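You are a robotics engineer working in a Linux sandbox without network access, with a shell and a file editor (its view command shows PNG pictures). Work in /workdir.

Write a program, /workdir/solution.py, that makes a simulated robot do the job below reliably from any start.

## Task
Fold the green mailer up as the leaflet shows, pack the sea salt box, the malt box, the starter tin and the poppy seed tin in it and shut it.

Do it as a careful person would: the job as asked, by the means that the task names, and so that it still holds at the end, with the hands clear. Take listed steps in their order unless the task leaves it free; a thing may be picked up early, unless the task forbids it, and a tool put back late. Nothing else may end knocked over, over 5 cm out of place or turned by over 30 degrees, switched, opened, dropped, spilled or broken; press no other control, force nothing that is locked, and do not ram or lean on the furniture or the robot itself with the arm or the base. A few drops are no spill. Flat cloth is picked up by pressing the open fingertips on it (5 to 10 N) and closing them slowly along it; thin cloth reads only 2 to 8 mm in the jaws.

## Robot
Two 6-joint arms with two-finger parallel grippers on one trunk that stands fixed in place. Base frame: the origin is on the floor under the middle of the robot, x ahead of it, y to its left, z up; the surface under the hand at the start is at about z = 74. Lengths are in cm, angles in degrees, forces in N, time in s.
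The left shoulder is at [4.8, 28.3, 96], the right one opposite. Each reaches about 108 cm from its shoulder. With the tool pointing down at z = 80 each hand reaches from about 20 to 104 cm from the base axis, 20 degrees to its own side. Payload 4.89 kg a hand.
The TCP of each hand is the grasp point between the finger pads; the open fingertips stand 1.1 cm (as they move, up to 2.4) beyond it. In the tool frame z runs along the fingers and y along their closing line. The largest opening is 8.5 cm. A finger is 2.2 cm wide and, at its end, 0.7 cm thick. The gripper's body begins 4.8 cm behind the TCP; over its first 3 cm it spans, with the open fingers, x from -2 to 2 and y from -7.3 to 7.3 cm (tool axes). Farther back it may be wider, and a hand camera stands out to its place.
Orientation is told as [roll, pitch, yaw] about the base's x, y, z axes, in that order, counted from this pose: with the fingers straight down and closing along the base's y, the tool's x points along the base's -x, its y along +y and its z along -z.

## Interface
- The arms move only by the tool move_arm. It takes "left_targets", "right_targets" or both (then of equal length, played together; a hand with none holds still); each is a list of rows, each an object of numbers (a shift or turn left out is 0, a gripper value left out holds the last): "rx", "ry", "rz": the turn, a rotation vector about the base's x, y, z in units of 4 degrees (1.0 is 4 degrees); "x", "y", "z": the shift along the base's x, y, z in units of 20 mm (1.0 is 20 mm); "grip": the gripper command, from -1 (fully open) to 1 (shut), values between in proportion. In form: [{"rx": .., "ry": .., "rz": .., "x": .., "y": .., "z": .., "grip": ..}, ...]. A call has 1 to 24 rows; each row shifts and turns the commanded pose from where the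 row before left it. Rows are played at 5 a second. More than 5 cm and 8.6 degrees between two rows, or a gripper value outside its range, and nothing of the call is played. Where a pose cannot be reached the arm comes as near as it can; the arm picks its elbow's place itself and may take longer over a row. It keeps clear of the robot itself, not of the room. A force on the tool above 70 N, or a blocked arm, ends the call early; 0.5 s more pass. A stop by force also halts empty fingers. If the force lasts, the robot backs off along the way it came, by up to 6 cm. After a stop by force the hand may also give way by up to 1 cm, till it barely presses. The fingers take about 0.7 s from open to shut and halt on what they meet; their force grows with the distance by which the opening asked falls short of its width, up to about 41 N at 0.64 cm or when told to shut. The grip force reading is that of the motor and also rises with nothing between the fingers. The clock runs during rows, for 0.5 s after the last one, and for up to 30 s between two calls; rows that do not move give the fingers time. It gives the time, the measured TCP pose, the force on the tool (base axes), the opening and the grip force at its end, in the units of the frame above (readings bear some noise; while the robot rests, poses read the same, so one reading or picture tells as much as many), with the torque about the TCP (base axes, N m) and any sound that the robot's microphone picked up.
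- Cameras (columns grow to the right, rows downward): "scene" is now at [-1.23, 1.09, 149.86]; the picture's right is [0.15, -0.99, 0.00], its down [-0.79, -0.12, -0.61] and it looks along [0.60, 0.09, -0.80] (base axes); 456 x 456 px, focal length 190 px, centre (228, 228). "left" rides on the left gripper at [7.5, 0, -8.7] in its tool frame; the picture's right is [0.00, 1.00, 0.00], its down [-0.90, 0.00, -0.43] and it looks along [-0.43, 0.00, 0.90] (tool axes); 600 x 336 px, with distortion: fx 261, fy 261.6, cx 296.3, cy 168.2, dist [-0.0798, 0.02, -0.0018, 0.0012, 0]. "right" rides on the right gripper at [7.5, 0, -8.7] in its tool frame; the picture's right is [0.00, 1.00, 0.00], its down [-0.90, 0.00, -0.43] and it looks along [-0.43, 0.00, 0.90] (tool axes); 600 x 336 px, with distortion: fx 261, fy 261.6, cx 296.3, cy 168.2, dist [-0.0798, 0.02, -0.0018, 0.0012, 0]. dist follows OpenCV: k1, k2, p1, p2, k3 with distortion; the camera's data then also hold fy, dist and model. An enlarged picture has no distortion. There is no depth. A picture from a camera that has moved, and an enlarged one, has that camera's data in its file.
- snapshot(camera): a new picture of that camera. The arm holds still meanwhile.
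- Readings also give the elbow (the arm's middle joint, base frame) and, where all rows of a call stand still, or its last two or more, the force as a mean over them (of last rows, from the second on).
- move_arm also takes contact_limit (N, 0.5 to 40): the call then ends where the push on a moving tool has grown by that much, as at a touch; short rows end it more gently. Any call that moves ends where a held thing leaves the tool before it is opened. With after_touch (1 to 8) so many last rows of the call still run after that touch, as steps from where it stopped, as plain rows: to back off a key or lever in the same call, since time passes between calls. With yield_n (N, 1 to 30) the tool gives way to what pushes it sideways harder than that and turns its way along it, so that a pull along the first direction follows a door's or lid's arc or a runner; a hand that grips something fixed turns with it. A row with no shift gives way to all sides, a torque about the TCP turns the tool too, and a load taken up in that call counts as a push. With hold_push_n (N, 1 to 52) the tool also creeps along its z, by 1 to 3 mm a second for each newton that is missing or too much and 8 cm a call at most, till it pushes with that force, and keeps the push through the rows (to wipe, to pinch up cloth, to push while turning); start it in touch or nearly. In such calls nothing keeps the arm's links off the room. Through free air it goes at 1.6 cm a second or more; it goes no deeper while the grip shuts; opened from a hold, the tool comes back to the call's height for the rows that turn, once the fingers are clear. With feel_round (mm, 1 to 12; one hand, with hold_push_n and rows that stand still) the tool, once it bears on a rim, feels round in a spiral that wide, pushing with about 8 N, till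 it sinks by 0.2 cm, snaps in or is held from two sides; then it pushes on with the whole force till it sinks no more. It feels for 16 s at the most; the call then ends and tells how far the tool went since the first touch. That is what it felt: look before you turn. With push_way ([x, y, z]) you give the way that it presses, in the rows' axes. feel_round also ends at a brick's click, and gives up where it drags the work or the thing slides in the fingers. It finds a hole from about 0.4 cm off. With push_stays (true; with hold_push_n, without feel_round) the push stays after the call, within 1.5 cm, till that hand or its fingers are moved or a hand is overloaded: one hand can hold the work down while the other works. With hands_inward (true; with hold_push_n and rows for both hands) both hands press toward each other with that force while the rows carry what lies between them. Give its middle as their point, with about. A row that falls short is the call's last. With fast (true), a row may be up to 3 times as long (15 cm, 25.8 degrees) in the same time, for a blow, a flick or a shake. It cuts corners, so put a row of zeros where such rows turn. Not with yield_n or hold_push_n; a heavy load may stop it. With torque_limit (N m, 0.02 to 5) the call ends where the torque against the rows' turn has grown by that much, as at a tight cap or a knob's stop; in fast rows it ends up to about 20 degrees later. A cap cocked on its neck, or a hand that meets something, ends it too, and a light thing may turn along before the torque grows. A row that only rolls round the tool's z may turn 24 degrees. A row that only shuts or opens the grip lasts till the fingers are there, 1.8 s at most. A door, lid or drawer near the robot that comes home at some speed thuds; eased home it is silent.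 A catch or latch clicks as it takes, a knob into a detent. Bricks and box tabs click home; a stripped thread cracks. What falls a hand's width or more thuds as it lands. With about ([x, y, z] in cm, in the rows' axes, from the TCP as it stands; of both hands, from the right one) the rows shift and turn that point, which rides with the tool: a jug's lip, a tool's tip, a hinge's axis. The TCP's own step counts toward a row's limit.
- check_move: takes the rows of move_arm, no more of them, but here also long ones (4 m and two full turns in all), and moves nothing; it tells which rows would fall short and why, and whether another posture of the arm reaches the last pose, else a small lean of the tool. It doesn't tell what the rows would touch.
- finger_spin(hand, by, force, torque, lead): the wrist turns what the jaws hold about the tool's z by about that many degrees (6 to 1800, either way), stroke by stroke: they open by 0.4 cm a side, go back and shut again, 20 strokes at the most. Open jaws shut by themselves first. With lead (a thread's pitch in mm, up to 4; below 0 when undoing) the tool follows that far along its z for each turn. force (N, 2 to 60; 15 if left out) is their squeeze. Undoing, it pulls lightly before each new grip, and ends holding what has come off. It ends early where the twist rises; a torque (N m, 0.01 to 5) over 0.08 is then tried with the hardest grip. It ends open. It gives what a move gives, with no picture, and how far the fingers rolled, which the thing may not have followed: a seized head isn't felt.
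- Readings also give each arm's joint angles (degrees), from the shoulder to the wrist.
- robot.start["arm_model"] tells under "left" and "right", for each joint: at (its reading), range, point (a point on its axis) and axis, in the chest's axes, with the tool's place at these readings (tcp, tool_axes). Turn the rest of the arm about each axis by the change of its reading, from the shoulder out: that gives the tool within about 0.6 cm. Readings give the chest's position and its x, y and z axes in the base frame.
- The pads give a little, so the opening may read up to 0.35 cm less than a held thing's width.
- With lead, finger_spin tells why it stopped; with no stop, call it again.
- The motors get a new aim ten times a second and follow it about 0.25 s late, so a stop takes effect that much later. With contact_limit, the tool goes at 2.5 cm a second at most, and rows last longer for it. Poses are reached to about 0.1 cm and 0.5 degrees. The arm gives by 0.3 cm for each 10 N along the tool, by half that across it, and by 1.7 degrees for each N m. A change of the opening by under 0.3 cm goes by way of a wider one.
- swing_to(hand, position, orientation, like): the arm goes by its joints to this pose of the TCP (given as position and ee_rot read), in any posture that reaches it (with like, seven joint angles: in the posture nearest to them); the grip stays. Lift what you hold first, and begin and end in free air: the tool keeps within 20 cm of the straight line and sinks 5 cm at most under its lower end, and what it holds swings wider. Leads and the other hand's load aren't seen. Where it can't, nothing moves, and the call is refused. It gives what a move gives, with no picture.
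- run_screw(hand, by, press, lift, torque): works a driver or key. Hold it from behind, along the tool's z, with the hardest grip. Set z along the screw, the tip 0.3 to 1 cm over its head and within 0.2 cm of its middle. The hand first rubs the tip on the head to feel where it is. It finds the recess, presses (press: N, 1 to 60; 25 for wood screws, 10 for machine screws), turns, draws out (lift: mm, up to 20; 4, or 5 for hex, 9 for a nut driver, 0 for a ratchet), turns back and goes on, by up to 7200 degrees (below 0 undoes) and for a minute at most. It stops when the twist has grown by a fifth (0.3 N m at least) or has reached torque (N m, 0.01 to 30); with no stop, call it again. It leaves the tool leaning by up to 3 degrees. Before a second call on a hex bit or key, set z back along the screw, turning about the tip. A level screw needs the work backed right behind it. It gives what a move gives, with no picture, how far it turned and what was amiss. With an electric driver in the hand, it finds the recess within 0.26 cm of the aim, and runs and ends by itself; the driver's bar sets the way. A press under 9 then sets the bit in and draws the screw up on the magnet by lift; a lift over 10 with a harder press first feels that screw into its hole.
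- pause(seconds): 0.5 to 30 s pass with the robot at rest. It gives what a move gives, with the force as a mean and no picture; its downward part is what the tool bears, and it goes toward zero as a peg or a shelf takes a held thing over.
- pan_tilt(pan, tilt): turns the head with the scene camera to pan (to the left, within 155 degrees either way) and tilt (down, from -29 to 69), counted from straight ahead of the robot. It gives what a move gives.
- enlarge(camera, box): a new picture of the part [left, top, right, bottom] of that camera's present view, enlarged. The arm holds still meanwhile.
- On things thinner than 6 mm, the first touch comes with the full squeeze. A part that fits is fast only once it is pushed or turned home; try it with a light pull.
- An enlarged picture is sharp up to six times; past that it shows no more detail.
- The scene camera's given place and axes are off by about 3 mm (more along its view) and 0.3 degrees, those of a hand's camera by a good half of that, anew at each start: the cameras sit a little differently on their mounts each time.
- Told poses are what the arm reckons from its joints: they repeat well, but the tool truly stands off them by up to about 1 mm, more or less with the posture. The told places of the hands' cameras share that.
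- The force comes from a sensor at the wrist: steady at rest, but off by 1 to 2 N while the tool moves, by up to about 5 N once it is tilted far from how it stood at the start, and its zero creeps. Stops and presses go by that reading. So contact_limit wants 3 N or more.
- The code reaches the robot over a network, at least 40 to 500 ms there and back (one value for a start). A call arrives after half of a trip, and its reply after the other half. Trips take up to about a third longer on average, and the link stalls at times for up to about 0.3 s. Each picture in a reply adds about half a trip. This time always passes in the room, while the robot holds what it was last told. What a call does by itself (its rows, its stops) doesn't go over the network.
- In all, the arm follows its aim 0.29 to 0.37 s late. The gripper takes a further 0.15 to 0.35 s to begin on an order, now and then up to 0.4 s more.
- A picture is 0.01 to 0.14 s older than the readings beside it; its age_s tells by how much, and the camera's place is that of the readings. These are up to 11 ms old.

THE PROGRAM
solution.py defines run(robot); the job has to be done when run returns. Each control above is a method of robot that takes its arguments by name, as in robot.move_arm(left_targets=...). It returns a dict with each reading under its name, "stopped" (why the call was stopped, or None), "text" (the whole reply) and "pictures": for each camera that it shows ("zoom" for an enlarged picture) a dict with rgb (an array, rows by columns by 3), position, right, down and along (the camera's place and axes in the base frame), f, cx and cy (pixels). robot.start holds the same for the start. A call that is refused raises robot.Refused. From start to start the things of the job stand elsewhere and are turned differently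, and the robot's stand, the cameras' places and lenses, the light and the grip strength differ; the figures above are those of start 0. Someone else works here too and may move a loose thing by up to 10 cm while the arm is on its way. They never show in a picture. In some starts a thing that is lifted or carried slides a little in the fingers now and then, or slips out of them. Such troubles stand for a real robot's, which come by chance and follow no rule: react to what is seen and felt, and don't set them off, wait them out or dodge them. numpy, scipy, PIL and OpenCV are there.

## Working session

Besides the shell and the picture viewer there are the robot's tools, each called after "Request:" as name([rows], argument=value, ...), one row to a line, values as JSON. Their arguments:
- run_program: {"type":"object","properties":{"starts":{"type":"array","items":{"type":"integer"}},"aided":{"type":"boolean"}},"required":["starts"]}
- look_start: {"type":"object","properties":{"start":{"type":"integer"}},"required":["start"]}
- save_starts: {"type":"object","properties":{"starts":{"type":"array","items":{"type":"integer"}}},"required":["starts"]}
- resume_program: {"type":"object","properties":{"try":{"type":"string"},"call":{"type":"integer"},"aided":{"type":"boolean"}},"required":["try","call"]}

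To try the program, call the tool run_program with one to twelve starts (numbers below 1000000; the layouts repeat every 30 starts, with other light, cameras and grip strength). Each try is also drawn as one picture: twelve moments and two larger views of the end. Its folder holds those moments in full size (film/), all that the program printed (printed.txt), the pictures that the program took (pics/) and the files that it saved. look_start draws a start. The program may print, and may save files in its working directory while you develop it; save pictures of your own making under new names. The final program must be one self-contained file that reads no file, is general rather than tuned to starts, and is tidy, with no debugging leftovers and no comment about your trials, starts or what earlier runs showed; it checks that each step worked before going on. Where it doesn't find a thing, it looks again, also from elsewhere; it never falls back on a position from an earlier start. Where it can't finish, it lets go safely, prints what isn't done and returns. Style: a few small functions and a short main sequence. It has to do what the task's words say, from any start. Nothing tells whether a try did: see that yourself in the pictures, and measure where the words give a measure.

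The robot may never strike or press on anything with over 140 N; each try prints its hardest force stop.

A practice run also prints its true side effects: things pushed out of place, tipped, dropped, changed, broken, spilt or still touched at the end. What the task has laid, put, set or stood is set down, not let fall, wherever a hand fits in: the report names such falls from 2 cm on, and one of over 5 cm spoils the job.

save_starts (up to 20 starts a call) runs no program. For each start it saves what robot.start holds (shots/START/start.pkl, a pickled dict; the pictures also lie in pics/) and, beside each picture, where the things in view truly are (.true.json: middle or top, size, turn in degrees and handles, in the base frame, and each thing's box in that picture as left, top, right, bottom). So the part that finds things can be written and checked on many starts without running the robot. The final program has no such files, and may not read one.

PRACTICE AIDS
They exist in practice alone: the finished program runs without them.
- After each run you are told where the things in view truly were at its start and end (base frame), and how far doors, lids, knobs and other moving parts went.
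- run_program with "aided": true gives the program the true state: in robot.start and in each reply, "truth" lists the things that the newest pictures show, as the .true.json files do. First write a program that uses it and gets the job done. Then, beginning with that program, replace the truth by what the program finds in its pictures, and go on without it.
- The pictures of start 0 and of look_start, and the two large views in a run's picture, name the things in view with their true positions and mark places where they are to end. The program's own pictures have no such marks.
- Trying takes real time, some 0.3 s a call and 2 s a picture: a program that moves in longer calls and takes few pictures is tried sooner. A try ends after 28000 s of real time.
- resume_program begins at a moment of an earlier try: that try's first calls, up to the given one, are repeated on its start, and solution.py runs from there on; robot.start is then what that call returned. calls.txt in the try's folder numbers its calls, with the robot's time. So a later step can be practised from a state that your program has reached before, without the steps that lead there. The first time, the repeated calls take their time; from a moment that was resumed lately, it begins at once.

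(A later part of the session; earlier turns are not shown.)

```bash
cd /workdir && cat p1_base.py
```

```text
"""Fold the green mailer, pack the two boxes and the two tins in it, and shut it.

The flat blank is slid to the table's front edge, where a finger can get under it. Its walls are
creased and raised, the side walls are rolled over the ears till their tabs lock, the goods are
set in, and the lid is shut with its wings and flap inside.

Lengths are in cm, angles in degrees. Hand poses are given in the mailer's frame: the origin is
on the table under the middle of the base panel, u runs to the right, v toward the lid and z up.
A side is +1 for the right and -1 for the left, and also names the hand of that side. A pose is
[fingertip point, orientation, opening]; whatever is left out or None stays as it was.
"""
import re
from contextlib import suppress
from itertools import chain, zip_longest

import cv2
import numpy as np
from scipy.spatial.transform import Rotation

HAND = {-1: 'left', 1: 'right'}
POINTING_DOWN = np.diag([-1.0, 1.0, -1.0])
STILL = [None]
blend = np.interp


class Trouble(Exception):
    """A step has not worked."""


def check(passed, otherwise):
    if not passed:
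        raise Trouble(otherwise)


# ---------------------------------------------------------------- geometry

def vec(*values):
    return np.array(values, float)


def cos_sin(angle):
    return np.cos(np.radians(angle)), np.sin(np.radians(angle))


def wrap(angle, period=360):
    return (angle + period / 2) % period - period / 2


def turn(x=0.0, y=0.0, z=0.0):
    """The matrix of a rotation vector."""
    return cv2.Rodrigues(np.radians(vec(x, y, z)))[0]


def turn_between(first, second):
    return np.degrees(Rotation.from_matrix(second @ first.T).as_rotvec())


def tool(camera=-90, lean_u=0, lean_v=0):
    """Fingers down, the camera toward the given bearing, the wrist leaning toward +u and +v."""
    return turn(-lean_v, lean_u) @ turn(z=camera + 180) @ POINTING_DOWN


def finger_length(opening):
    """How far the fingertips stand beyond the TCP."""
    return 2.39 + 5.7 * (np.sqrt(1 - (opening / 11.4 - 0.105) ** 2) - 0.9945)


def against(point, normal, axes, gap=0.15):
    """The pose in which the shut fingertips bear on a card with this normal at this point."""
    normal = vec(*normal)
    offset = gap + 1.1 * abs(axes[:, 0] @ normal) + 0.7 * abs(axes[:, 1] @ normal)
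    return [vec(*point) + offset * normal, axes, 0]


# ---------------------------------------------------------------- the arms

class Arms:
    """Moves the fingertips through poses in the mailer's frame."""

    def __init__(self, robot):
        self.robot, self.reply = robot, robot.start
        self.origin, self.axes = vec(70, 0, 74), turn(z=-90)
        self.opening = {side: min(8.5, self.width(side)) for side in HAND}
        self.aim, self.clicks = {}, 0
        self.sync()

    def to_robot(self, points):
        return points @ self.axes.T + self.origin

    def to_mailer(self, points):
        return (points - self.origin) @ self.axes

    def width(self, side):
        return self.reply[HAND[side] + '_width']

    def force(self, side):
        return vec(*self.reply[HAND[side] + '_wrist_force']) @ self.axes

    def measured(self, side):
        angles = self.reply[HAND[side] + '_ee_rot']
        axes = Rotation.from_euler('xyz', angles, degrees=True).as_matrix() @ POINTING_DOWN
        return vec(*self.reply[HAND[side] + '_position']), axes

    def sync(self, sides=HAND):
        self.aim.update({side: self.measured(side) for side in sides})

    def tip(self, side, measured=False):
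        place, axes = self.measured(side) if measured else self.aim[side]
        return self.to_mailer(place + axes[:, 2] * finger_length(self.opening[side]))

    def orientation(self, side):
        return self.axes.T @ self.aim[side][1]

    def drawn_back(self, side, distance):
        return self.tip(side) - self.orientation(side)[:, 2] * distance

    def paths(self, poses, step):
        """Each hand's poses with as many between them as the rows need; the hands keep in step."""
        paths = {side: [(self.tip(side), self.orientation(side), self.opening[side])] for side in poses}
        for targets in zip_longest(*poses.values()):
            legs, count = [], 1
            for path, pose in zip(paths.values(), targets):
                pose = (pose + [None, None])[:3] if isinstance(pose, list) else [pose, None, None]
                point, axes, opening = (old if new is None else new for old, new in zip(path[-1], pose))
                shift, spin, spread = point - path[-1][0], turn_between(path[-1][1], axes), opening - path[-1][2]
                legs.append((*path[-1], shift, spin, spread))
                count = max(count, np.linalg.norm(shift) / step, abs(spread) / 2.5,
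                            np.linalg.norm(spin) / min(8, 4 * step + 2))
            for path, (point, axes, opening, shift, spin, spread) in zip(paths.values(), legs):
                path += [(point + part * shift, turn(*part * spin) @ axes, opening + part * spread)
                         for part in np.linspace(0, 1, int(count + 0.999) + 1)[1:]]
        return {side: path[1:] for side, path in paths.items()}

    def rows(self, side, path):
        """The rows that lead along a path, and the aim after them."""
        rows, aim, before = [], self.aim[side], self.opening[side]
        for point, axes, opening in path:
            axes = self.axes @ axes
            place = self.to_robot(point) - axes[:, 2] * finger_length(opening)
            steps = np.round([*(place - aim[0]) / 2, *turn_between(aim[1], axes) / 4], 2)
            rows.append(dict(zip(('x', 'y', 'z', 'rx', 'ry', 'rz'), map(float, steps))))
            if abs(opening - before) > 1e-6:
                rows[-1]['grip'] = float(np.clip(1 - opening / 4.25, -1, 1))
            aim, before = (aim[0] + 2 * steps[:3], turn(*4 * steps[3:]) @ aim[1]), opening
        return rows, aim

    def move(self, poses, step=3.5, carrying=False, yielding=False, **options):
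        """Take the hands through their poses together; tell why they were stopped, if they were."""
        paths, done = self.paths(poses, step), 0
        while done < max(map(len, paths.values())):
            targets = {}
            for side, path in paths.items():
                part = path[done:done + 24]
                targets[HAND[side] + '_targets'], self.aim[side] = self.rows(side, part)
                self.opening[side] = part[-1][2]
            self.reply = self.robot.move_arm(**targets, **options)
            self.clicks += ''.join(re.findall('heard:.*', self.reply['text'])).count('click')
            stopped = self.reply['stopped']
            if stopped:
                self.sync()
                if 'left the tool' in stopped and not carrying:
                    done += max(0, int(re.search(r'row (\d+)', stopped).group(1)) - 1)
                    self.opening.update({side: path[done][2] + 1e-3 for side, path in paths.items()})
                    continue
                check(carrying or 'contact_limit' in options, 'a hand was stopped: ' + stopped)
                return stopped
            if 'hold_push_n' in options:
                self.sync(paths)
            elif not yielding and any(np.linalg.norm(self.measured(s)[0] - self.aim[s][0]) > 1 for s in paths):
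                self.sync(paths)
                raise Trouble('a hand did not get to its place')
            done += 24
        return None

    def go(self, side, poses, step=3.5, **options):
        return self.move({side: poses}, step, **options)

    def grip(self, side, opening, **options):
        self.go(side, [[None, None, opening], STILL, STILL], **options)

    def hold_down(self, side, force):
        """Press the card under the fingers on the table, and leave the push on."""
        touched = self.go(side, [self.tip(side) - (0, 0, 2.6)], 0.3, contact_limit=4)
        check(touched, 'the fingers found no card to hold down')
        self.go(side, [STILL] * 5, hold_push_n=force, push_way=[0, 0, -1], push_stays=True)

    def stop_holding(self, side):
        self.go(side, [self.tip(side) + (0, 0, 2.5), STILL], yielding=True)
        self.sync([side])
```

```bash
cd /workdir && cat p5_pack.py
```

```text
# ---------------------------------------------------------------- packing

def choose_slot(job, side, good):
    """The lowest place in the tray where a thing stands firmly and the fingers have room."""
    v, u = np.mgrid[-6:6:0.1, -9:9:0.1]
    heights = np.full(u.shape, 2 * HALF_CARD)
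    for corners in job.packed:
        heights = np.maximum(heights, corners[:, 2].max() * draw(u.shape, [hull((corners[:, :2] + (9, 6)) * 10)]))

    def area(across, along):
        return np.ones((int(10 * along) | 1, int(10 * across) | 1))

    length, width, _ = good.size
    level = np.maximum(cv2.dilate(heights, area(width + 0.3, length + 0.3)),
                       cv2.dilate(heights, area(width + 2.6, 2.4)) - 0.3)
    unsteady = cv2.erode(heights, area(1.6, 1.6)) < level - 0.4
    cramped = (abs(u) > np.where(level < 1, 2.85, 3.35)) | (abs(v - 0.4) > 1.5)
    best = (level + 5 * unsteady + 99 * cramped - 0.1 * side * u + 0.3 * abs(v - 0.4)).argmin()
    return vec(u.flat[best], v.flat[best], level.flat[best])


def carry_in(job, side, grasp, slot):
    """Take the held thing low over the table, then over the side wall and down. False if it is lost before the wall."""
    _, lean, width = grasp
    stopped = travel(job, side, [vec(17 * side, -1, CARRY_HEIGHT), leaning(-90, lean), 0], carrying=True)
    if stopped or job.width(side) < width - 1:
        return False
    point = slot + (0, 0, GRIP_HEIGHT)
    over_the_wall = [vec(17 * side, -1, 8), vec(slot[0], slot[1] - 0.6, 8), point + (0, -0.1, 0.9)]
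    if not job.go(side, over_the_wall, 2.5, carrying=True):
        put_down(job, side, point, width)
    return True


def in_tray(job, good):
    return good is not None and np.all(abs(job.to_mailer(good.centre)) < (8, 5, 5))


def find_in_tray(job, side, name):
    """Look into the tray for a thing, from one place after another."""
    job.go(side, [np.maximum(job.tip(side), (-99, -99, 10))])
    for u, v in ((2, 0.5), (0, 3)):
        job.go(side, [[vec(side * u, v, 11), leaning(-90, 8), 8.5]])
        picture = job.look_from(side)
        seen = [find_good(picture, name, TABLE + level, job.to_robot(vec(0, 0, level)), 9) for level in (0.3, 2.2)]
        seen = [good for good in seen if in_tray(job, good)]
        if seen:
            return min(seen, key=lambda good: good.misfit)
    return None


def pack_good(job, name):
    """Bring a thing into the tray, and return it as it is seen to lie there."""
    for _ in range(8):
        job.park()
        observe(job)
        survey(job, [name])
        if in_tray(job, job.goods[name]):
            return job.goods[name]
        side = side_of(job, name)
        grasp = pick_up(job, side, name)
        good, inside = job.goods[name], None
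        if grasp and not suits_tray(good, *grasp[1:]):
            set_aside(job, side, name, grasp, area_round(job.mailer, (19, 20, 8)))
        elif grasp and carry_in(job, side, grasp, choose_slot(job, side, good)):
            inside = find_in_tray(job, side, name)
        travel(job, side, [vec(27 * side, -8, 14), hand(side), 0])
        if inside:
            return inside
    raise Trouble(f'the {name} could not be packed')


def pack_goods(job):
    """Stand the boxes on the tray's floor and the tins on the boxes."""
    for name in COLOURS:
        good = pack_good(job, name)
        job.packed.append(job.to_mailer(good.corners))
        del job.goods[name]
```

```bash
cd /workdir && cat p6_shut.py p7_main.py
```

```text
# ---------------------------------------------------------------- shutting

def on_lid(tilt, u, inward, along):
    """A point given from the lid's hinge, when the lid leans forward by tilt."""
    return vec(u, 5.95, 6.22) + turn(x=tilt) @ (0, -inward, along)


def round_lid(side, u, inner, outer, along, tilt=-5):
    """The pose with one fingertip before the lid and one behind it, coming in from the side.

    The hand is kept steep, so that the forearm stays clear of the table when the lid comes down.
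    """
    return [on_lid(tilt, side * u, (inner + outer) / 2, along), turn(x=tilt) @ hand(side, 90, 43), max(0, inner - outer)]


def behind_wing(side, angle):
    """One finger turns the wing in, while the other goes behind the lid to squeeze against."""
    (cos, sin), radius = cos_sin(angle), blend(angle, (100, 170), (3.6, 2.8))
    inner = radius * sin - 0.2 * cos - blend(angle, (80, 100), (0.7, 0))
    outer = blend(angle, (40, 75, 120, 160), (min(inner, 1.5), -1, -0.8, -0.15))
    return round_lid(side, 8.2 + radius * cos + blend(angle, (0, 60), (0, 0.75)) + 0.15 * sin, inner, outer, 5.7)


def fold_wing(job, side, beyond):
    point, axes, _ = behind_wing(side, -10)
    job.go(side, [[point + (7 * side, 0, 4), axes, 0], point + (4 * side, 2, 2), point + (0, 1.5, 0)])
    job.go(side, [behind_wing(side, angle) for angle in range(-10, beyond + 1, 10)], 1.2)


def fold_wings(job):
    """Fold both wings in, and keep hold of the lid and its right wing.

    A wing that is creased flat stays slanting inward, and so slides over a thing that lies at the wall.
    """
    job.go(-1, [[vec(-24, 2, 22), hand(-1, 90, 45), 5], round_lid(-1, 13, 2.5, -2.5, 14.5),
                round_lid(-1, 5.2, 2.5, -2.5, 6.8)])
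    pinch(job, -1, 0.3)
    fold_wing(job, 1, 170)
    pinch(job, 1, 0.7)
    job.grip(-1, 4)
    job.go(-1, [job.drawn_back(-1, 11)])
    fold_wing(job, -1, 180 if np.concatenate(job.packed)[:, 0].min() < -7.4 else 160)
    job.go(-1, [behind_wing(-1, angle) for angle in range(160, 74, -10)], 1.2)
    job.go(-1, [job.drawn_back(-1, 6)])
    job.mailer.update({('wing', -1): 88, ('wing', 1): 172})
    check(observe(job, ('wing', -1))[0] > 75, 'the left wing does not stay in')


def behind_flap(tilt, angle):
    (cos, sin), radius = cos_sin(tilt + angle), blend(angle, (60, 104), (3.8, 3))
    axes = hand(-1, 0, 25, blend(tilt + angle, (50, 160), (-5, -35)))
    return against(on_lid(tilt, 4.5, 0, 10.45) + radius * vec(0, -sin, cos), (0, cos, sin), axes)


def behind_lid(tilt):
    cos, sin = cos_sin(tilt)
    return against(on_lid(tilt, -1, 0, 8.5), (0, cos, sin), hand(-1, 0, 25, -5))


def tuck_flap(job):
    """Lower the lid with one hand while the other steers the flap in behind the front wall."""
    def holding(tilt):
        return round_lid(1, 6.2, 0.55, -0.15, 5.7, tilt)[:2]

    job.go(1, [holding(tilt) for tilt in range(0, 51, 10)], 1)
    point, axes, _ = behind_flap(50, -10)
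    job.go(-1, [[vec(-20, -2, 22), axes, 0], point + (0, 1, 3), point])
    job.go(-1, [behind_flap(50, angle) for angle in (*range(0, 121, 10), 125)], 1)
    tilts = range(53, 66, 3)
    job.move({-1: [behind_flap(tilt, 125) for tilt in tilts], 1: [holding(tilt) for tilt in tilts]}, 1)
    job.go(-1, [job.tip(-1) + (0, -2.5, 1), job.tip(-1) + (0, -2, 5.5), behind_lid(52), behind_lid(64)], 1.5)
    job.grip(1, 1.6)
    job.go(1, [job.drawn_back(1, 9)], 1.5)


def lid_gap(job):
    """How far the lid's front stands above the walls, seen from the side between the open jaws."""
    job.go(1, [[vec(24, -1, 12), hand(1, 90, 45), 8.5], vec(22, -1, 5)])
    picture = job.look_from(1)
    job.go(1, [vec(24, -1, 12)])
    v, z = np.meshgrid(np.arange(-4.5, -2.5, 0.1), np.arange(4, 16, 0.1))
    green = shows_card(picture, job.to_robot(np.stack([0 * v + 8.2, v, z], -1))).mean(1) > 0.5
    check(green[:15].any(), 'the shut mailer is not seen')
    return z[green].max() - 6.6


def shut_lid(job):
    tuck_flap(job)
    for force in (6, 9, 12):
        job.go(-1, [behind_lid(tilt) for tilt in range(66, 91, 3)], 1)
        job.go(-1, [job.tip(-1) - (0, 0, 1.5)], 0.2, contact_limit=force)
        job.go(-1, [job.tip(-1) + (0, 0, 5)], 0.5)
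        stand_by(job)
        job.mailer.update({'back': 90, 'front': 85, 'lid': 91, 'flap': 88, ('wing', 1): 100})
        observe(job)
        if lid_gap(job) < 0.6:
            return stand_by(job)
        job.go(-1, [vec(-18, 0, 20), behind_lid(30)])
    raise Trouble('the lid does not stay shut')


# ---------------------------------------------------------------- the job

def withdraw(job):
    """Set down whatever is carried, let go and take the hands away."""
    for side in sorted(HAND, key=job.width, reverse=True):
        with suppress(Trouble, job.robot.Refused):
            job.sync()
            if job.opening[side] == 0 and job.width(side) > 1.5:
                job.go(side, [job.tip(side) * (1, 1, 0)], 0.4, carrying=True, contact_limit=4)
            job.grip(side, min(job.width(side) + 1.5, 8.5), yielding=True)
            job.go(side, [job.drawn_back(side, 9), np.maximum(job.drawn_back(side, 9), (-99, -99, 22))], 2)


STEPS = {
    "find the mailer and the table's edge": calibrate,
    'place the flat mailer': place_blank,
    'raise the back wall': fold_back_wall,
    'raise the front wall': fold_front_wall,
    'fold the ears in and lock the side walls': fold_side_walls,
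    'pack the goods': pack_goods,
    'fold the wings in': fold_wings,
    'shut the lid': shut_lid,
}


def run(robot):
    job = Job(robot)
    for done, step in enumerate(STEPS.values()):
        try:
            step(job)
        except (Trouble, robot.Refused) as trouble:
            withdraw(job)
            print(f'Not done: {", ".join(list(STEPS)[done:])} ({trouble}).')
            return
    print('The mailer is folded, packed and shut.')
```

```bash
cd /workdir && cat p2_see.py
```

```text
# ---------------------------------------------------------------- the mailer's shape

def mailer_panels():
    """For each panel of the flat blank: its parent, a point on its hinge, the hinge's axis and its outline."""
    def whole(*half):
        return [*half, *((-u, v) for u, v in reversed(half))]

    ear = [(9, 5.7), (14, 5.7), (14, 9.8), (11.7, 11.2), (9, 11.3)]
    wing = [(8.2, 11.8), (9, 11.85), (10, 12.2), (11, 13), (12, 14.1), (13.4, 16.2), (13.4, 19.7), (8.2, 21.4)]
    panels = {
        'base': (None, (0, 0), (1, 0), whole((9.33, -5.4), (9.33, 5.4))),
        'front': ('base', (0, -5.4), (-1, 0), whole((9.1, -5.4), (9.1, -11.5))),
        'back': ('base', (0, 5.4), (1, 0), whole((9.1, 5.4), (9.1, 11.5))),
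        'lid': ('back', (0, 11.5), (1, 0), whole((8.2, 11.5), (8.2, 21.95))),
        'flap': ('lid', (0, 21.95), (1, 0), whole((7.7, 21.95), (7.7, 25.5), (7.1, 26.9), (5.7, 27.5))),
    }
    for side in HAND:
        for name, parent, outline in (
                ('front ear', 'front', [(u, -v) for u, v in ear]),
                ('back ear', 'back', ear),
                ('wing', 'lid', wing),
                ('outer', 'base', [(9.33, -5.55), (15.42, -5.55), (15.42, 5.55), (9.33, 5.55)]),
                ('top', ('outer', side), [(15.42, -5.55), (16.1, -5.55), (16.1, 5.55), (15.42, 5.55)]),
                ('inner', ('top', side), [(16.1, -5.1), (22.2, -4.85), (22.2, 4.85), (16.1, 5.1)])):
            outline = [(side * u, v) for u, v in outline]
            panels[name, side] = parent, outline[0], (0, -side), outline
    return {name: (parent, vec(*point, 0), vec(*axis, 0), np.c_[outline, np.zeros(len(outline))])
            for name, (parent, point, axis, outline) in panels.items()}


def along_outline(corners, spacing=0.4):
    """Points along a panel's outline, and their outward normals."""
    points, normals = [], []
    for start, end in zip(corners, np.roll(corners, -1, 0)):
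        count = int(np.linalg.norm(end - start) / spacing) + 1
        normal = np.cross(end - start, (0, 0, 1)) / np.linalg.norm(end - start)
        points += list(np.linspace(start, end, 2 * count + 1)[1::2])
        normals += [normal * np.sign(normal @ (start - corners.mean(0)))] * count
    return np.array(points), np.array(normals)


PANELS = mailer_panels()
EDGES = {name: along_outline(panel[3]) for name, panel in PANELS.items()}
HALF_CARD = 0.15


def frames(mailer):
    """Each panel's turn and shift, for a mailer given by x, y, z, yaw and the angles of its folds."""
    found = {}
    for name, (parent, point, axis, _) in PANELS.items():
        if parent is None:
            found[name] = turn(z=mailer['yaw']), vec(mailer['x'], mailer['y'], mailer['z'] + HALF_CARD)
        else:
            (axes, shift), fold = found[parent], turn(*axis * mailer.get(name, 0))
            found[name] = axes @ fold, axes @ (point - fold @ point) + shift
    return found


def outlines(mailer):
    return [PANELS[name][3] @ axes.T + shift for name, (axes, shift) in frames(mailer).items()]


# ---------------------------------------------------------------- seeing

class Picture:
    """An undistorted picture and its camera, whose place may be corrected by a turn and a shift."""

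    def __init__(self, data, correction=(np.eye(3), np.zeros(3))):
        self.lens = np.array([[data['f'], 0, data['cx'] - 0.5],
                              [0, data.get('fy', data['f']), data['cy'] - 0.5], [0, 0, 1]])
        self.rgb = np.float32(data['rgb'])
        if data.get('dist') is not None:
            self.rgb = cv2.undistort(self.rgb, self.lens, vec(*data['dist']))
        self.place = correction[0] @ data['position'] + correction[1]
        self.axes = np.array([data['right'], data['down'], data['along']]) @ correction[0].T

    def project(self, points):
        seen = (points - self.place) @ self.axes.T @ self.lens.T
        return seen[..., :2] / np.maximum(seen[..., 2:], 1)

    def ground(self, pixels, z):
        """The points at this height that the pixels show."""
        rays = np.insert(pixels, 2, 1, axis=-1) @ np.linalg.inv(self.lens).T @ self.axes
        return self.place + rays * (z - self.place[2]) / rays[..., 2:]

    def read(self, points):
        return sample(self.rgb, self.project(points))


def sample(image, pixels):
    return cv2.remap(image, np.float32(pixels), None, cv2.INTER_LINEAR)


def hull(points):
    return cv2.convexHull(np.float32(points))[:, 0]


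def draw(shape, polygons):
    mask = np.zeros(shape[:2], np.uint8)
    for polygon in polygons:
        cv2.fillPoly(mask, [np.int32(np.round(np.clip(polygon, -5000, 5000) * 16))], 1, shift=4)
    return mask


def without_specks(mask, size=7):
    return cv2.morphologyEx(np.uint8(mask), cv2.MORPH_OPEN, np.ones((size, size))) > 0


def tints(rgb):
    """How much red outweighs green, and green outweighs blue, whatever the brightness."""
    red, green, blue = np.moveaxis(rgb, -1, 0)
    return (red - green) / (red + green + 20), (green - blue) / (green + blue + 20)


def greenness(rgb):
    """About 0.2 on the card, 0 on grey or blue things and -0.1 on the wood."""
    red, yellow = tints(rgb)
    return np.minimum(-red, np.maximum(3 * yellow, 0))


def is_grey(red, yellow, level):
    return (abs(red) < 0.07) & (abs(yellow - 0.02) < 0.09) & (level > 53)


def is_white(red, yellow, level):
    return is_grey(red, yellow, level) & (level > 85)


def shows_card(picture, points):
    return greenness(picture.read(points)) > 0.07


def silhouette(picture, mailer):
    """The points of each panel that should lie on the mailer's outline, and their normals in the picture."""
    covered = draw(picture.rgb.shape, map(picture.project, outlines(mailer)))
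    points, normals = {}, []
    for name, (axes, shift) in frames(mailer).items():
        edge, outward = EDGES[name]
        edge = edge + (0, 0, HALF_CARD * np.sign((picture.place - shift) @ axes[:, 2]))
        at, out, on = (picture.project((edge + 0.1 * step) @ axes.T + shift)
                       for step in (0, outward, np.cross(outward, (0, 0, 1))))
        normal = (on - at)[:, ::-1] * (1, -1)
        normal *= np.sign(np.sum(normal * (out - at), 1))[:, None] / (np.hypot(*normal.T)[:, None] + 1e-9)
        near = sample(covered, at[:, None] + normal[:, None] * vec(3, 4, 6)[:, None]).any(1)
        keep = ~near & np.all((at > 4) & (at < vec(*covered.shape[::-1]) - 5), 1)
        points[name] = edge[keep]
        normals.append(normal[keep])
    return points, np.concatenate(normals)


def find_edges(green, pixels, normals, span):
    """How far along each normal the card gives way to the table; NaN where it nowhere does."""
    steps = np.arange(-span - 3, span + 4)
    profile = sample(green, pixels[:, None] + normals[:, None] * steps[:, None])
    inside, outside = profile[:, :-6] + profile[:, 1:-5], profile[:, 5:-1] + profile[:, 6:]
    before, after = profile[:, 3:-3] - 0.04, profile[:, 4:-2] - 0.04
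    offsets = steps[3:-3] + before / np.maximum(before - after, 1e-6)
    offsets[~((inside > 0.16) & (outside < -0.06) & (before >= 0) & (after < 0))] = np.inf
    nearest = offsets[np.arange(len(offsets)), np.abs(offsets).argmin(1)]
    return np.where(np.isfinite(nearest), nearest, np.nan)


def fit_mailer(picture, guess, free, span=16):
    """Fit the values named in free (each with its likely error) to the outline in a picture.

    The outline may also be shrunk all round, as the green ends a little before the card does.
    Also tells how many points of the outline were found where they should be.
    """
    green = greenness(cv2.GaussianBlur(picture.rgb, (0, 0), 0.8))
    mailer, free = {**dict.fromkeys(free, 0), **guess, 'shrunk': 0.7}, {**free, 'shrunk': 0.7}
    start, prior = vec(*(mailer[name] for name in free)), np.diag(1 / vec(*free.values()))

    def projected(state):
        return np.concatenate([picture.project(points[name] @ axes.T + shift)
                               for name, (axes, shift) in frames(state).items()]) - state['shrunk'] * normals

    for width in np.geomspace(span, 3, 8):
        points, normals = silhouette(picture, mailer)
        check(len(normals), 'the mailer is out of sight')
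        pixels = projected(mailer)
        offsets = find_edges(green, pixels, normals, int(width))
        slopes = np.array([np.sum((projected({**mailer, name: mailer[name] + 0.05}) - pixels) * normals, 1) / 0.05
                           for name in free]).T
        known, values = np.isfinite(offsets), vec(*(mailer[name] for name in free))
        change = np.zeros(len(free))
        for _ in range(4):
            weights = 0.3 / np.hypot(1, (offsets - slopes @ change)[known] / (width / 4))
            change = np.linalg.lstsq(np.r_[slopes[known] * weights[:, None], prior],
                                     np.r_[offsets[known] * weights, prior @ (start - values)], rcond=None)[0]
        mailer.update(zip(free, values + change))
    return mailer, np.sum(np.abs(offsets) < 2)


def find_fold(picture, mailer, fold, angles):
    """The angle of a fold at which the panels' cut edges, which are brown, lie best on those in a picture."""
    def lines(panels, width):
        pixels = [np.int32(np.round(picture.project(corners))) for corners in panels]
        return cv2.polylines(np.zeros(green.shape, np.uint8), pixels, True, 1, width) > 0

    green = np.clip(greenness(cv2.GaussianBlur(picture.rgb, (0, 0), 0.8)), 0, 0.2)
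    edges = cv2.dilate(green, np.ones((7, 7))) - cv2.erode(green, np.ones((3, 3))) - 0.025
    flat, bent = (outlines({**mailer, fold: angle}) for angle in (0, 90))
    edges[lines([one for one, other in zip(flat, bent) if np.allclose(one, other)], 9)] = 0
    return max(angles, key=lambda angle: edges[lines(outlines({**mailer, fold: angle}), 1)].sum())


CELL = 0.5
GRID = np.stack(np.meshgrid(np.arange(35, 125, CELL), np.arange(-70, 70, CELL), 0, indexing='ij'), -1)[:, :, 0]


def on_grid(points):
    return (points[..., 1::-1] - GRID[0, 0, 1::-1]) / CELL


def search_mailer(picture, guess, turns):
    """The rough place of a mailer of known shape anywhere on the table, or None."""
    green = np.float32(shows_card(picture, GRID + (0, 0, guess['z'])))
    best = 0.4, None
    for yaw in guess['yaw'] + turns:
        shadows = [picture.ground(picture.project(corners), guess['z']) for corners in outlines({**guess, 'yaw': yaw})]
        shape = draw((193, 193), [(corners[:, 1::-1] - (guess['y'], guess['x'])) / CELL + 96 for corners in shadows])
        score = cv2.filter2D(green, -1, 2.0 * shape - cv2.dilate(shape, np.ones((13, 13))), borderType=0)
        x, y, _ = GRID.reshape(-1, 3)[score.argmax()]
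        if score.max() / shape.sum() > best[0]:
            best = score.max() / shape.sum(), {**guess, 'x': x, 'y': y, 'yaw': yaw}
    return best[1]


def find_table_edge(picture, height, y):
    """The table's front edge in a picture from above: its x at the given y, and its bearing from the y axis."""
    across, along = np.arange(45, 80, 0.2), np.arange(-30, 30, 0.5)
    best = 0, None
    for bearing in np.arange(-12, 12.1, 0.25):
        x = across[:, None] - along * np.tan(np.radians(bearing))
        rgb = picture.read(np.stack(np.broadcast_arrays(x, y + along, height), -1))
        warmth = rgb[..., 0] - rgb[..., 2]
        bare = (greenness(rgb) < 0.04) & (rgb.max(-1) > 25)
        rise = (np.clip(warmth[4:] - warmth[:-4], -60, 60) * (bare[4:] & bare[:-4])).sum(1)
        rise = np.convolve(rise, (1, 2, 3, 2, 1), 'same') / 9
        if rise.max() > best[0]:
            best = rise.max(), (across[rise.argmax() + 2], bearing)
    return best[1] if best[0] > 400 else None


RIM = np.array([cos_sin(angle) for angle in range(0, 360, 15)])
BRICK = np.array([(x, y, z) for x in (-1, 1) for y in (-1, 1) for z in (-1, 1)])
DISC = np.array([(x, y, z) for x, y in RIM for z in (-1, 1)])
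BOX_POSTURES = [BRICK * half for half in ((2.9, 1.9, 0.95), (2.9, 0.95, 1.9), (1.9, 0.95, 2.9))]
TIN_POSTURES = [DISC * (2.45, 2.45, 0.95), DISC[:, (0, 2, 1)] * (2.45, 0.95, 2.45)]
COLOURS = {  # how each thing usually looks, and how it looks in the shade or overturned
    'sea salt box': (is_white, is_grey),
    'malt box': (lambda red, yellow, level: (red > 0.02) & (red < 0.2) & (yellow > 0.31),
                 lambda red, yellow, level: (red > 0.02) & (red < 0.2) & (yellow > 0.23)),
    'starter tin': (lambda red, yellow, level: (red > 0.08) & (red > yellow + 0.04), is_grey),
    'poppy seed tin': (lambda red, yellow, level: (red < 0.03) & (yellow < -0.06), is_grey),
}


class Good:
    """One of the things to pack, as it lies: its corners in the robot's frame, and how well it was seen."""

    def __init__(self, name, shape, centre, yaw, misfit):
        self.name, self.centre, self.yaw, self.misfit = name, centre, yaw, misfit
        self.size = np.ptp(shape, axis=0)
        self.corners = shape @ turn(z=yaw).T + centre


def fit_good(picture, name, patch, floor, doubt):
    """The place and posture in which a thing's outline matches a patch of pixels best."""
    extent, fits = (patch @ RIM.T).max(0), []
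    for posture, shape in enumerate(BOX_POSTURES if 'box' in name else TIN_POSTURES):
        centre = picture.ground((patch.min(0) + patch.max(0)) / 2, floor + shape[:, 2].max())
        slopes = RIM @ (picture.project(centre + np.eye(3)[:2]) - picture.project(centre)).T
        scale = np.sqrt(2 * np.mean(slopes ** 2))
        for yaw in range(0, 180, 2 if posture == 0 and 'box' in name else 10):
            error = extent - (picture.project(shape @ turn(z=yaw).T + centre) @ RIM.T).max(0)
            error += np.clip(-error.mean(), 0, 1.2 + 0.1 * scale)  # the colour fades at the outline
            shift = np.linalg.lstsq(slopes, error, rcond=None)[0]
            misfit = np.sqrt(np.mean((error - slopes @ shift) ** 2)) / scale
            fits.append((misfit + 0.08 * (posture > 0), yaw, posture, centre + (*shift, 0), shape))
    misfit, yaw, _, centre, shape = min(fits, key=lambda fit: fit[:3])
    return Good(name, shape, centre, yaw, misfit + doubt)


def patches(picture, colour, scale):
    """The outlines of the patches of a colour that are about as large as one of the goods."""
    rgb = cv2.GaussianBlur(picture.rgb, (0, 0), 0.7)
    mask = np.uint8(colour(*tints(rgb), rgb[..., 1]))
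    for operation, size in ((cv2.MORPH_OPEN, 0.15), (cv2.MORPH_CLOSE, 0.8), (cv2.MORPH_OPEN, 0.5)):
        kernel = cv2.getStructuringElement(cv2.MORPH_ELLIPSE, (int(size * scale) | 1,) * 2)
        mask = cv2.morphologyEx(mask, operation, kernel)
    found = [hull(contour) for contour in cv2.findContours(mask, cv2.RETR_EXTERNAL, cv2.CHAIN_APPROX_NONE)[0]]
    return [patch for patch in found if 3 < cv2.contourArea(patch) / scale ** 2 < 90]


def find_good(picture, name, floor, near, within):
    """The best match for a thing within some distance of a point, or None."""
    scale = picture.lens[0, 0] / np.linalg.norm(near - picture.place)
    goods = [fit_good(picture, name, patch, floor, doubt)
             for colour, doubt in zip(COLOURS[name], (0, 0.1)) for patch in patches(picture, colour, scale)]
    goods = [good for good in goods if good.misfit < 0.3 and np.linalg.norm(good.centre - near) < within]
    return min(goods, key=lambda good: good.misfit + 0.2 * np.linalg.norm(good.centre - near) / within, default=None)
```

```bash
cd /workdir && cat p3_place.py
```

```text
# ---------------------------------------------------------------- the table and what is on it

TABLE = 74.0
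POSE = {'x': 2, 'y': 2, 'yaw': 6}


class Job(Arms):
    """The robot with what it knows of the mailer, the goods and the table."""

    def __init__(self, robot):
        super().__init__(robot)
        self.head = Picture(robot.snapshot(camera='scene')['pictures']['scene'])
        self.correction = np.eye(3), np.zeros(3)
        self.mailer = self.edge = self.bare = self.tall = None
        self.goods, self.packed = {}, []

    def look(self, point, radius):
        """An enlarged picture from the head, round a point in the robot's frame."""
        half = self.head.lens[0, 0] * radius / ((point - self.head.place) @ self.head.axes[2])
        middle = np.clip(self.head.project(point), half, vec(*self.head.rgb.shape[1::-1]) - half)
        box = [int(value) for value in (*middle - half, *middle + half)]
        return Picture(self.robot.enlarge(camera='scene', box=box)['pictures']['zoom'], self.correction)

    def look_from(self, side):
        self.go(side, [STILL, STILL], yielding=True)
        return Picture(self.robot.snapshot(camera=HAND[side])['pictures'][HAND[side]])

    def reaches(self, side, pose):
        rows, _ = self.rows(side, [pose])
        return 'would fall short' not in self.robot.check_move(**{HAND[side] + '_targets': rows})['text']

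    def take_frame(self, mailer):
        self.origin, self.axes = vec(mailer['x'], mailer['y'], TABLE), turn(z=mailer['yaw'])

    def park(self):
        """Take both hands up and out of the head's view."""
        self.move({side: [np.maximum(self.tip(side), (-99, -99, 14)),
                          [self.to_mailer(vec(54, -46 * side, TABLE + 20)), tool(), 0]] for side in HAND}, 4.5)


def views_from_above(job):
    """Pictures of the table from the hands' cameras, for what the head does not show."""
    for side in HAND:
        for x, y in ((68, 32), (88, 30), (78, 22)):
            job.go(side, [[job.to_mailer(vec(x, -y * side, TABLE + 26)), tool(), 0]], 4.5)
            yield job.look_from(side)
        job.park()


def locate_blank(job):
    """Find the flat blank anywhere on the table."""
    job.park()
    for picture in chain([job.look(vec(80, 0, TABLE), 42)], views_from_above(job)):
        guess = search_mailer(picture, blank_about(vec(80, 0, TABLE), 0), np.arange(-180, 180, 4))
        if guess:
            job.mailer, found = fit_mailer(picture, guess, POSE)
            if found > 150:
                return
    raise Trouble('the flat mailer was not found')


def calibrate(job):
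    """Find the table's edge, and correct the head's camera by two opposite views from a hand."""
    for _ in range(3):
        locate_blank(job)
        before, fits, edges = job.mailer, [], []
        side = 1 if pivot(before)[1] < 0 else -1
        above = job.to_mailer(vec(min(pivot(before)[0], 76), pivot(before)[1], TABLE + 22))
        for way in (side, -side):
            job.go(side, [[above, tool()], [above + (7 * way, 0, 0), tool(90 - 90 * way)]], 4.5)
            picture = job.look_from(side)
            fits.append(fit_mailer(picture, before, {**POSE, 'z': 1}, span=24)[0])
            edges.append(find_table_edge(picture, TABLE, 0))
        locate_blank(job)
        if all(edges) and apart(before, job.mailer) < 0.4 and apart(*fits) < 1.5:
            x, y, yaw = (np.mean([fit[key] for fit in fits]) for key in POSE)
            spin = turn(z=yaw - before['yaw'])
            job.correction = spin, vec(x, y, 0) - spin @ (before['x'], before['y'], 0)
            job.edge = np.mean(edges, axis=0)
            return
    raise Trouble("the table's edge was not found")


def apart(first, second):
    """Roughly how far the mailer has moved between two poses."""
    shift = np.hypot(first['x'] - second['x'], first['y'] - second['y'])
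    return shift + 0.15 * abs(wrap(first['yaw'] - second['yaw']))


def edge_x(job, y):
    return job.edge[0] - y * np.tan(np.radians(job.edge[1]))


def survey(job, names):
    """Find the named goods on the table, and return the pictures of it."""
    pictures = [job.look(vec(82, y, TABLE), 33) for y in (27, -27)]
    missing = set(names)
    for group in chain([pictures], ([picture] for picture in views_from_above(job))):
        for name in sorted(missing):
            seen = [find_good(picture, name, TABLE, vec(82, job.mailer['y'], TABLE), 58) for picture in group]
            seen = [good for good in seen if good and -2 < good.centre[0] - job.edge[0] < 48]
            if seen:
                job.goods[name] = min(seen, key=lambda good: good.misfit)
                missing.remove(name)
        if not missing:
            return pictures
    raise Trouble('not found: ' + ', '.join(sorted(missing)))


def map_table(job, pictures):
    """Mark where the wood is bare but for the job's things, and where other things may stand up.

    Any coloured patch may stand up, unless it is printed on white paper.
    """
    job.bare, job.tall = np.zeros((2, *GRID.shape[:2]), bool)
    for picture in pictures:
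        rgb = cv2.GaussianBlur(picture.rgb, (0, 0), 1)
        red, yellow = tints(rgb)
        own = outlines(job.mailer) + [good.corners for good in job.goods.values()]
        own = cv2.dilate(draw(red.shape, [hull(picture.project(corners)) for corners in own]), np.ones((13, 13))) > 0
        other = without_specks(~(own | (abs(red - 0.115) < 0.075) & (abs(yellow - 0.21) < 0.1)))
        white = without_specks(other & is_white(red, yellow, rgb[..., 1]), 3)
        coloured = without_specks(other & (np.hypot(red, yellow) > 0.12) & without_specks(~white, 61))
        job.bare |= sample(np.uint8(~other), picture.project(GRID + (0, 0, TABLE))) > 0
        for height in (3, 4.5, 6):
            job.tall |= sample(np.uint8(coloured), picture.project(GRID + (0, 0, TABLE + height))) > 0
    behind_edge = GRID[..., 0] - edge_x(job, GRID[..., 1])
    job.bare &= behind_edge > 0
    job.tall &= behind_edge > 5


def distance_to(mask):
    return cv2.distanceTransform(np.uint8(mask == 0), cv2.DIST_L2, 5) * CELL


# ---------------------------------------------------------------- handling the goods

GRIP_HEIGHT = 0.55
CARRY_HEIGHT = 3.5


def obstacles(job, but):
    """Points on everything that a hand should keep clear of, in the mailer's frame."""
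    points = [GRID[job.tall] + (0, 0, TABLE + height) for height in (2, 4, 6.5)]
    points += [EDGES[name][0] @ axes.T + shift for name, (axes, shift) in frames(job.mailer).items()]
    points += [(good.corners + np.roll(good.corners, shift, 0)) / 2
               for name, good in job.goods.items() if name != but for shift in (0, 2, 4)]
    points = job.to_mailer(np.concatenate(points))
    return points[points[:, 2] > 0.6]


def clearance(points, pose):
    """About how near the gripper comes to any of the points."""
    point, axes, opening = pose
    x, y, depth = ((points - point) @ axes * (1, 1, -1)).T
    half, links = opening / 2, 6.1 + opening / 8.5
    wide = blend(depth, (0, 0.6, 3.8, 4.2, 8, 10.5, 12, 21),
                 (half + 0.7, half + 1.25, half + 1.25, half + 2.6, links, links, 3.7, 5))
    ahead = blend(depth, (3.8, 6, 9, 10, 14, 17), (1.1, 1.9, 1.9, 9.3, 9.3, 5))
    behind = blend(depth, (3.8, 6, 9, 10), (1.1, 1.9, 1.9, 5))
    return np.max([abs(y) - wide, x - ahead, -x - behind, -depth], axis=0).min(initial=9)


def leaning(bearing, lean):
    """Pads upright, the camera toward the bearing and the wrist leaning that way too."""
    return turn(z=bearing + 90) @ tool(-90, 0, -lean)


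def side_of(job, name):
    return 1 if job.to_mailer(job.goods[name].centre)[0] > 0 else -1


def grip_point(job, good, lean):
    """Where the fingertips take a thing: low, but clear of the table."""
    height = max(GRIP_HEIGHT, 0.25 + 1.1 * cos_sin(lean)[1])
    return job.to_mailer(good.centre) + (0, 0, good.size[2] / 2 - 1.9 + height)


def suits_tray(good, lean, width):
    return lean < 20 and width == good.size[1]


def choose_grasp(job, side, good):
    """The bearing, lean and width of the best grasp, or None."""
    points, options = obstacles(job, good.name), []
    along = good.yaw - np.degrees(np.arctan2(job.axes[1, 0], job.axes[0, 0]))
    is_round = good.size[0] == good.size[1]
    for offset in range(0, 360, 15 if is_round else 90):
        bearing, width = wrap(along + offset + 90) - 90, good.size[1 if offset % 180 == 0 else 0]
        for lean in (8, 18, 28, 38):
            room = min(clearance(points, [grip_point(job, good, lean), leaning(bearing, lean), width + 2.2]), 1.5)
            cost = 0.9 * (not suits_tray(good, lean, width)) - room + abs(bearing + 90) / 400 + lean / 100
            if abs(bearing + 90) < 105 and room > -0.3:
                options.append((cost, bearing, lean, width))
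    for _, bearing, lean, width in sorted(options):
        if job.reaches(side, [grip_point(job, good, lean) + (0, 1, 0), leaning(bearing, lean), width + 2.2]):
            return bearing, lean, width
    return None


def travel(job, side, pose, **options):
    """Go to a pose over the table, round the outside of the mailer if that stands up."""
    start, end = job.tip(side), pose[0]
    ways = []
    if np.linalg.norm((end - start)[:2]) > 6 or np.linalg.norm(turn_between(job.orientation(side), pose[1])) > 45:
        height = max(end[2], min(start[2], 9), CARRY_HEIGHT)
        first, last = vec(*start[:2], max(start[2], height)), vec(*end[:2], height)
        out, back = (vec(side * max(side * u, 25 if job.mailer.get('back') else 0), v, z) for u, v, z in (first, last))
        lean = np.degrees(np.arccos(-max(job.orientation(side)[2, 2], pose[1][2, 2], -0.99)))
        ways = [first, out, [None, leaning(-90, lean)], back, [None, *pose[1:]], last]
    return job.go(side, ways + [pose], **options)


def pick_up(job, side, name):
    """Grip a thing after a close look at it. Returns the grasp, or None if it was not gripped."""
    height, been_near = 9, False
    for _ in range(6):
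        good = job.goods[name]
        grasp = choose_grasp(job, side, good)
        if grasp is None:
            return None
        bearing, lean, width = grasp
        axes = leaning(bearing, lean)
        travel(job, side, [grip_point(job, good, lean) - height * axes[:, 2], axes, width + 2.2])
        seen = find_good(job.look_from(side), name, good.centre[2] - good.size[2] / 2, good.centre, 14)
        if seen is None and height == 9:
            return None
        job.goods[name], been_near = seen or good, been_near or height < 9
        if been_near and seen and np.linalg.norm(seen.centre - good.centre) < 0.7:
            break
        height = 3.8 if seen else 9
    else:
        return None
    point = grip_point(job, seen, lean)
    job.go(side, [point - 2.5 * axes[:, 2], point], 0.6, contact_limit=6)
    if job.tip(side)[2] < point[2] + 0.4:
        job.grip(side, 0)
        if abs(job.width(side) - width + 0.15) < 0.5:
            return grasp
        job.grip(side, width + 2.2)
    job.go(side, [job.drawn_back(side, 9)])
    return None


def put_down(job, side, point, width):
    """Lower what the hand holds till it stands, let go and draw back. False if it was lost."""
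    stopped = job.width(side) < width - 1 or job.go(side, [point - (0, 0, 0.7)], 0.3, carrying=True, contact_limit=4)
    held = job.width(side) > width - 1
    job.grip(side, width + 0.6, yielding=True)
    job.go(side, [job.drawn_back(side, 9)])
    return held and bool(stopped)


def free_spot(job, side, name, needed):
    """The nearest place to set a thing down, away from the area that is needed."""
    others = [hull(on_grid(good.corners)) for key, good in job.goods.items() if key != name]
    room = np.min([distance_to(needed) - 5, distance_to(~job.bare) - 5, distance_to(job.tall) - 8.5,
                   distance_to(draw(GRID.shape, others)) - 6, 90 - GRID[..., 0],
                   side * job.to_mailer(GRID)[..., 0] - 15], axis=0)
    way = np.linalg.norm((GRID - job.goods[name].centre)[..., :2], axis=-1)
    best = (np.minimum(room, 0.5) - way / 40).argmax()
    check(room.flat[best] > -2.5, f'there is no room to set the {name} aside')
    return job.to_mailer(GRID.reshape(-1, 3)[best] + (0, 0, TABLE))


def set_aside(job, side, name, grasp, needed):
    """Put the held thing down on free table, a box with its long side toward the robot."""
    _, lean, width = grasp
    good, spot = job.goods[name], free_spot(job, side, name, needed) + (0, 0, GRIP_HEIGHT)
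    bearing = -90 + 70 * side if width > good.size[1] else -90
    if not travel(job, side, [spot + (0, 0, 2), leaning(bearing, lean), 0], carrying=True):
        put_down(job, side, spot, width)


# ---------------------------------------------------------------- sliding the blank into place

OVERHANG = 7.0   # from the middle of the base to the table's edge, when the folding begins
DRAW_IN = 5.0    # how far the mailer is moved on to the table once its front wall stands
FRONT_CORNER = {side: vec(14 * side, -5.55, 0) for side in HAND}
BACK_CORNER = {side: vec(14 * side, 5.55, 0) for side in HAND}
FLAP_CORNER = {side: vec(8.2 * side, 21.5, 0) for side in HAND}


def pivot(mailer):
    """The middle of the smallest circle round the flat blank."""
    return vec(mailer['x'], mailer['y'], TABLE) + turn(z=mailer['yaw']) @ (0, 4.6, 0)


def blank_about(point, yaw):
    x, y, _ = point - turn(z=yaw) @ (0, 4.6, 0)
    return {'x': x, 'y': y, 'z': TABLE, 'yaw': yaw}


def corner_point(blank, corner, offset=(1.4, 1.1)):
    """Where a fingertip stands in one of the blank's inner corners, in the robot's frame."""
    return vec(blank['x'], blank['y'], TABLE) + turn(z=blank['yaw']) @ (corner + np.sign(corner) * (*offset, 0))


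def stroke(blank, shift, spin):
    count = int(max(abs(spin) / 5, np.linalg.norm(shift) / 2)) + 1
    return [blank_about(pivot(blank) + part * shift, blank['yaw'] + part * spin)
            for part in np.linspace(0, 1, count + 1)]


def overreach(side, x, y):
    """How far a point on the table lies beyond the easy reach of an upright hand."""
    return np.maximum(np.hypot(x - 6, y + 42 * side) - 89.5, 0)


def strain(job, blank, corners, shifts):
    """For each shift of the blank along x, how badly the fingertips would stand in these corners."""
    left, right = tips = [corner_point(blank, corner) for corner in corners]
    too_far = sum(overreach(side, x + shifts, y) ** 4 for side, (x, y, _) in zip(HAND, tips))
    off_the_table = sum(np.maximum(edge_x(job, y) - 0.6 - x - shifts, 0) ** 2 for x, y, _ in tips)
    slant = np.degrees(np.arctan2(right[0] - left[0], left[1] - right[1]))
    return 3 * too_far + 0.5 * off_the_table + 0.05 * max(abs(slant) - 50, 0) ** 2


def plan_turn(job, blank, goal):
    """The first stroke of the easiest way to turn the blank square, at pairs of opposite corners."""
    wanted, ahead = wrap(goal['yaw'] - blank['yaw']), pivot(goal) + (4, 0, 0) - pivot(blank)
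    way, shifts = int(np.sign(wanted)), np.arange(-30, 30, 0.25)
    pairs = [(BACK_CORNER[-way], FRONT_CORNER[way]), *((FRONT_CORNER[side], FLAP_CORNER[-side]) for side in HAND)]
    pairs += [pair[::-1] for pair in pairs]
    poses = stroke(blank, vec(0, np.clip(ahead[1], -0.07 * abs(wanted), 0.07 * abs(wanted)), 0), wanted)
    strains = np.array([[strain(job, pose, pair, shifts) for pair in pairs] for pose in poses])
    effort = vec(*(1, 0.1, 0.1) * 2)[:, None, None] * (shifts[:, None] - shifts) ** 2
    going_on = strains + np.maximum(ahead[0] - shifts, 0.1 * (shifts - ahead[0]))
    best = going_on.copy()
    for step in reversed(range(len(poses) - 1)):
        going_on[step] = strains[step] + (effort + best[step + 1][:, None]).min(2)
        best[step] = np.minimum(going_on[step], strains[step] + 10 + going_on[step].min(0))
    shift = np.abs(shifts).argmin()
    pair = going_on[0, :, shift].argmin()
    for step in range(1, len(poses)):
        shift = (effort[pair, shift] + best[step, pair]).argmin()
        poses[step]['x'] += shifts[shift]
        if best[step, pair, shift] < going_on[step, pair, shift]:
            break
    return pairs[pair], poses[:step + 1]


def plan_stroke(job, blank, goal):
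    """Two corners for the left and the right fingertip, and the poses through which they take the blank.

    The blank is either pushed straight at two like corners or turned at two opposite ones. It is
    never driven by the edges of both ears, between which the fingers would wedge and buckle it.
    """
    wanted, axes = wrap(goal['yaw'] - blank['yaw']), turn(z=goal['yaw'])
    u, v, _ = (pivot(goal) - pivot(blank)) @ axes
    if abs(wanted) > np.clip(2.5 * abs(v), 2.5, 20):
        return plan_turn(job, blank, goal)
    corners = BACK_CORNER if v < 0 else FRONT_CORNER
    return (corners[-1], corners[1]), stroke(blank, axes @ (np.clip(u, -abs(v), abs(v)), v, 0), wanted)


def in_place(blank, goal):
    _, v, _ = vec(blank['x'] - goal['x'], blank['y'] - goal['y'], 0) @ turn(z=goal['yaw'])
    return abs(v) < 0.6 and abs(wrap(blank['yaw'] - goal['yaw'])) < 3


def plan_slide(job, goal):
    """All the poses that the blank is to pass through."""
    poses = [job.mailer]
    for _ in range(6):
        if not in_place(poses[-1], goal):
            poses += plan_stroke(job, poses[-1], goal)[1]
    return poses


def area_round(mailer, *boxes):
    """The part of the table under boxes that are given by half width, half depth and middle v."""
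    boxes = [BRICK[[0, 2, 6, 4]] * (width, depth, 0) + (0, v, 0) for width, depth, v in boxes]
    return draw(GRID.shape, [on_grid(box @ turn(z=mailer['yaw']).T + (mailer['x'], mailer['y'], 0)) for box in boxes])


def area_needed(poses):
    """The part of the table that the blank sweeps, and that the folding takes at its last pose."""
    swept = draw(GRID.shape, [on_grid(corners) for pose in poses for corners in outlines(pose)])
    return swept | area_round(poses[-1], (19, 20, 8), (23, 8.5, DRAW_IN / 2), (26, 2, DRAW_IN))


def in_the_way(job, needed):
    room = distance_to(needed)
    return [name for name, good in job.goods.items() if sample(room, on_grid(good.corners)[None]).min() < 1.2]


def choose_goal(job):
    """The place at the table's edge with the most room for the hands and the fewest goods in the way."""
    options, tall = [], distance_to(job.tall)
    for y in range(-10, 11, 2):
        goal = {'x': edge_x(job, y) + OVERHANG, 'y': y, 'z': TABLE, 'yaw': job.edge[1] - 90}
        poses = plan_slide(job, goal)
        ends = on_grid(vec(goal['x'] + DRAW_IN, poses[-1]['y'], 0) + np.outer((-1, 1), (0, 30, 0)))
        cramped = max(0, 10 - sample(tall, ends[None]).min())
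        cost = cramped + len(in_the_way(job, area_needed(poses))) + abs(poses[-1]['y']) / 8
        options.append((cost + abs(poses[-1]['y'] - y) / 4, y, goal))
    return min(options)[2]


def slide_blank(job, corners, poses):
    """Stand a fingertip on the table in each of two corners, and push the blank through its poses.

    The fingers push with their narrow sides, as their backs tend to climb on the card.
    """
    (u, v, _), at_flap = corners[0], max(corner[1] for corner in corners) > 20
    across = at_flap and u * v * (poses[-1]['yaw'] - poses[0]['yaw']) > 0
    tip, camera = (vec(1.1, 0.65), 0) if across else (vec(0.65, 1.1), 90)
    camera += 180 * (abs(wrap(poses[len(poses) // 2]['yaw'] + camera)) < 90)
    play = (0.3, 0.3) if at_flap else (0.65, 0)

    def at(side, blank, gap, height):
        point = corner_point(blank, corners[side > 0], tip + gap) + (0, 0, height)
        lean = turn(y=-2.5 * max(overreach(side, *point[:2]) - 1.5, 0))
        return [job.to_mailer(point), job.axes.T @ lean @ turn(z=blank['yaw']) @ tool(camera), 0]

    job.move({side: [at(side, poses[0], 1.2, height) for height in (7, 2.5)] for side in HAND}, 4)
    now, found = fit_mailer(job.look(pivot(poses[0]), 28), poses[0], POSE, span=8)
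    if found < 100 or apart(now, poses[0]) > 0.8:
        return
    height = {}
    for side in HAND:
        job.go(side, [at(side, poses[0], 1.2, 0.6)], 0.5, contact_limit=5)
        touched = job.go(side, [at(side, poses[0], 1.2, -0.35)], 0.12, contact_limit=4)
        height[side] = 0.04 + (job.tip(side)[2] if touched else 0.05)
        if height[side] > 0.26:
            return
        job.go(side, [at(side, poses[0], 1.2, height[side])])
    job.move({side: [at(side, pose, play, height[side]) for pose in poses + poses[-1:]]
              + [at(side, poses[-1], 1, height[side] + 0.1)] for side in HAND}, 1, contact_limit=12)


def place_blank(job):
    """Clear the goods from its way and bring the blank square to the table's edge, front wall overhanging."""
    goal = None
    for _ in range(24):
        locate_blank(job)
        map_table(job, survey(job, COLOURS))
        goal = goal or choose_goal(job)
        job.take_frame(goal)
        needed = area_needed(plan_slide(job, goal))
        for name in in_the_way(job, needed)[:1]:
            side = side_of(job, name)
            grasp = pick_up(job, side, name)
            if grasp:
                set_aside(job, side, name, grasp, needed)
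            break
        else:
            if in_place(job.mailer, goal):
                return job.take_frame(job.mailer)
            slide_blank(job, *plan_stroke(job, job.mailer, goal))
    raise Trouble("the flat mailer could not be brought to the table's edge")
```

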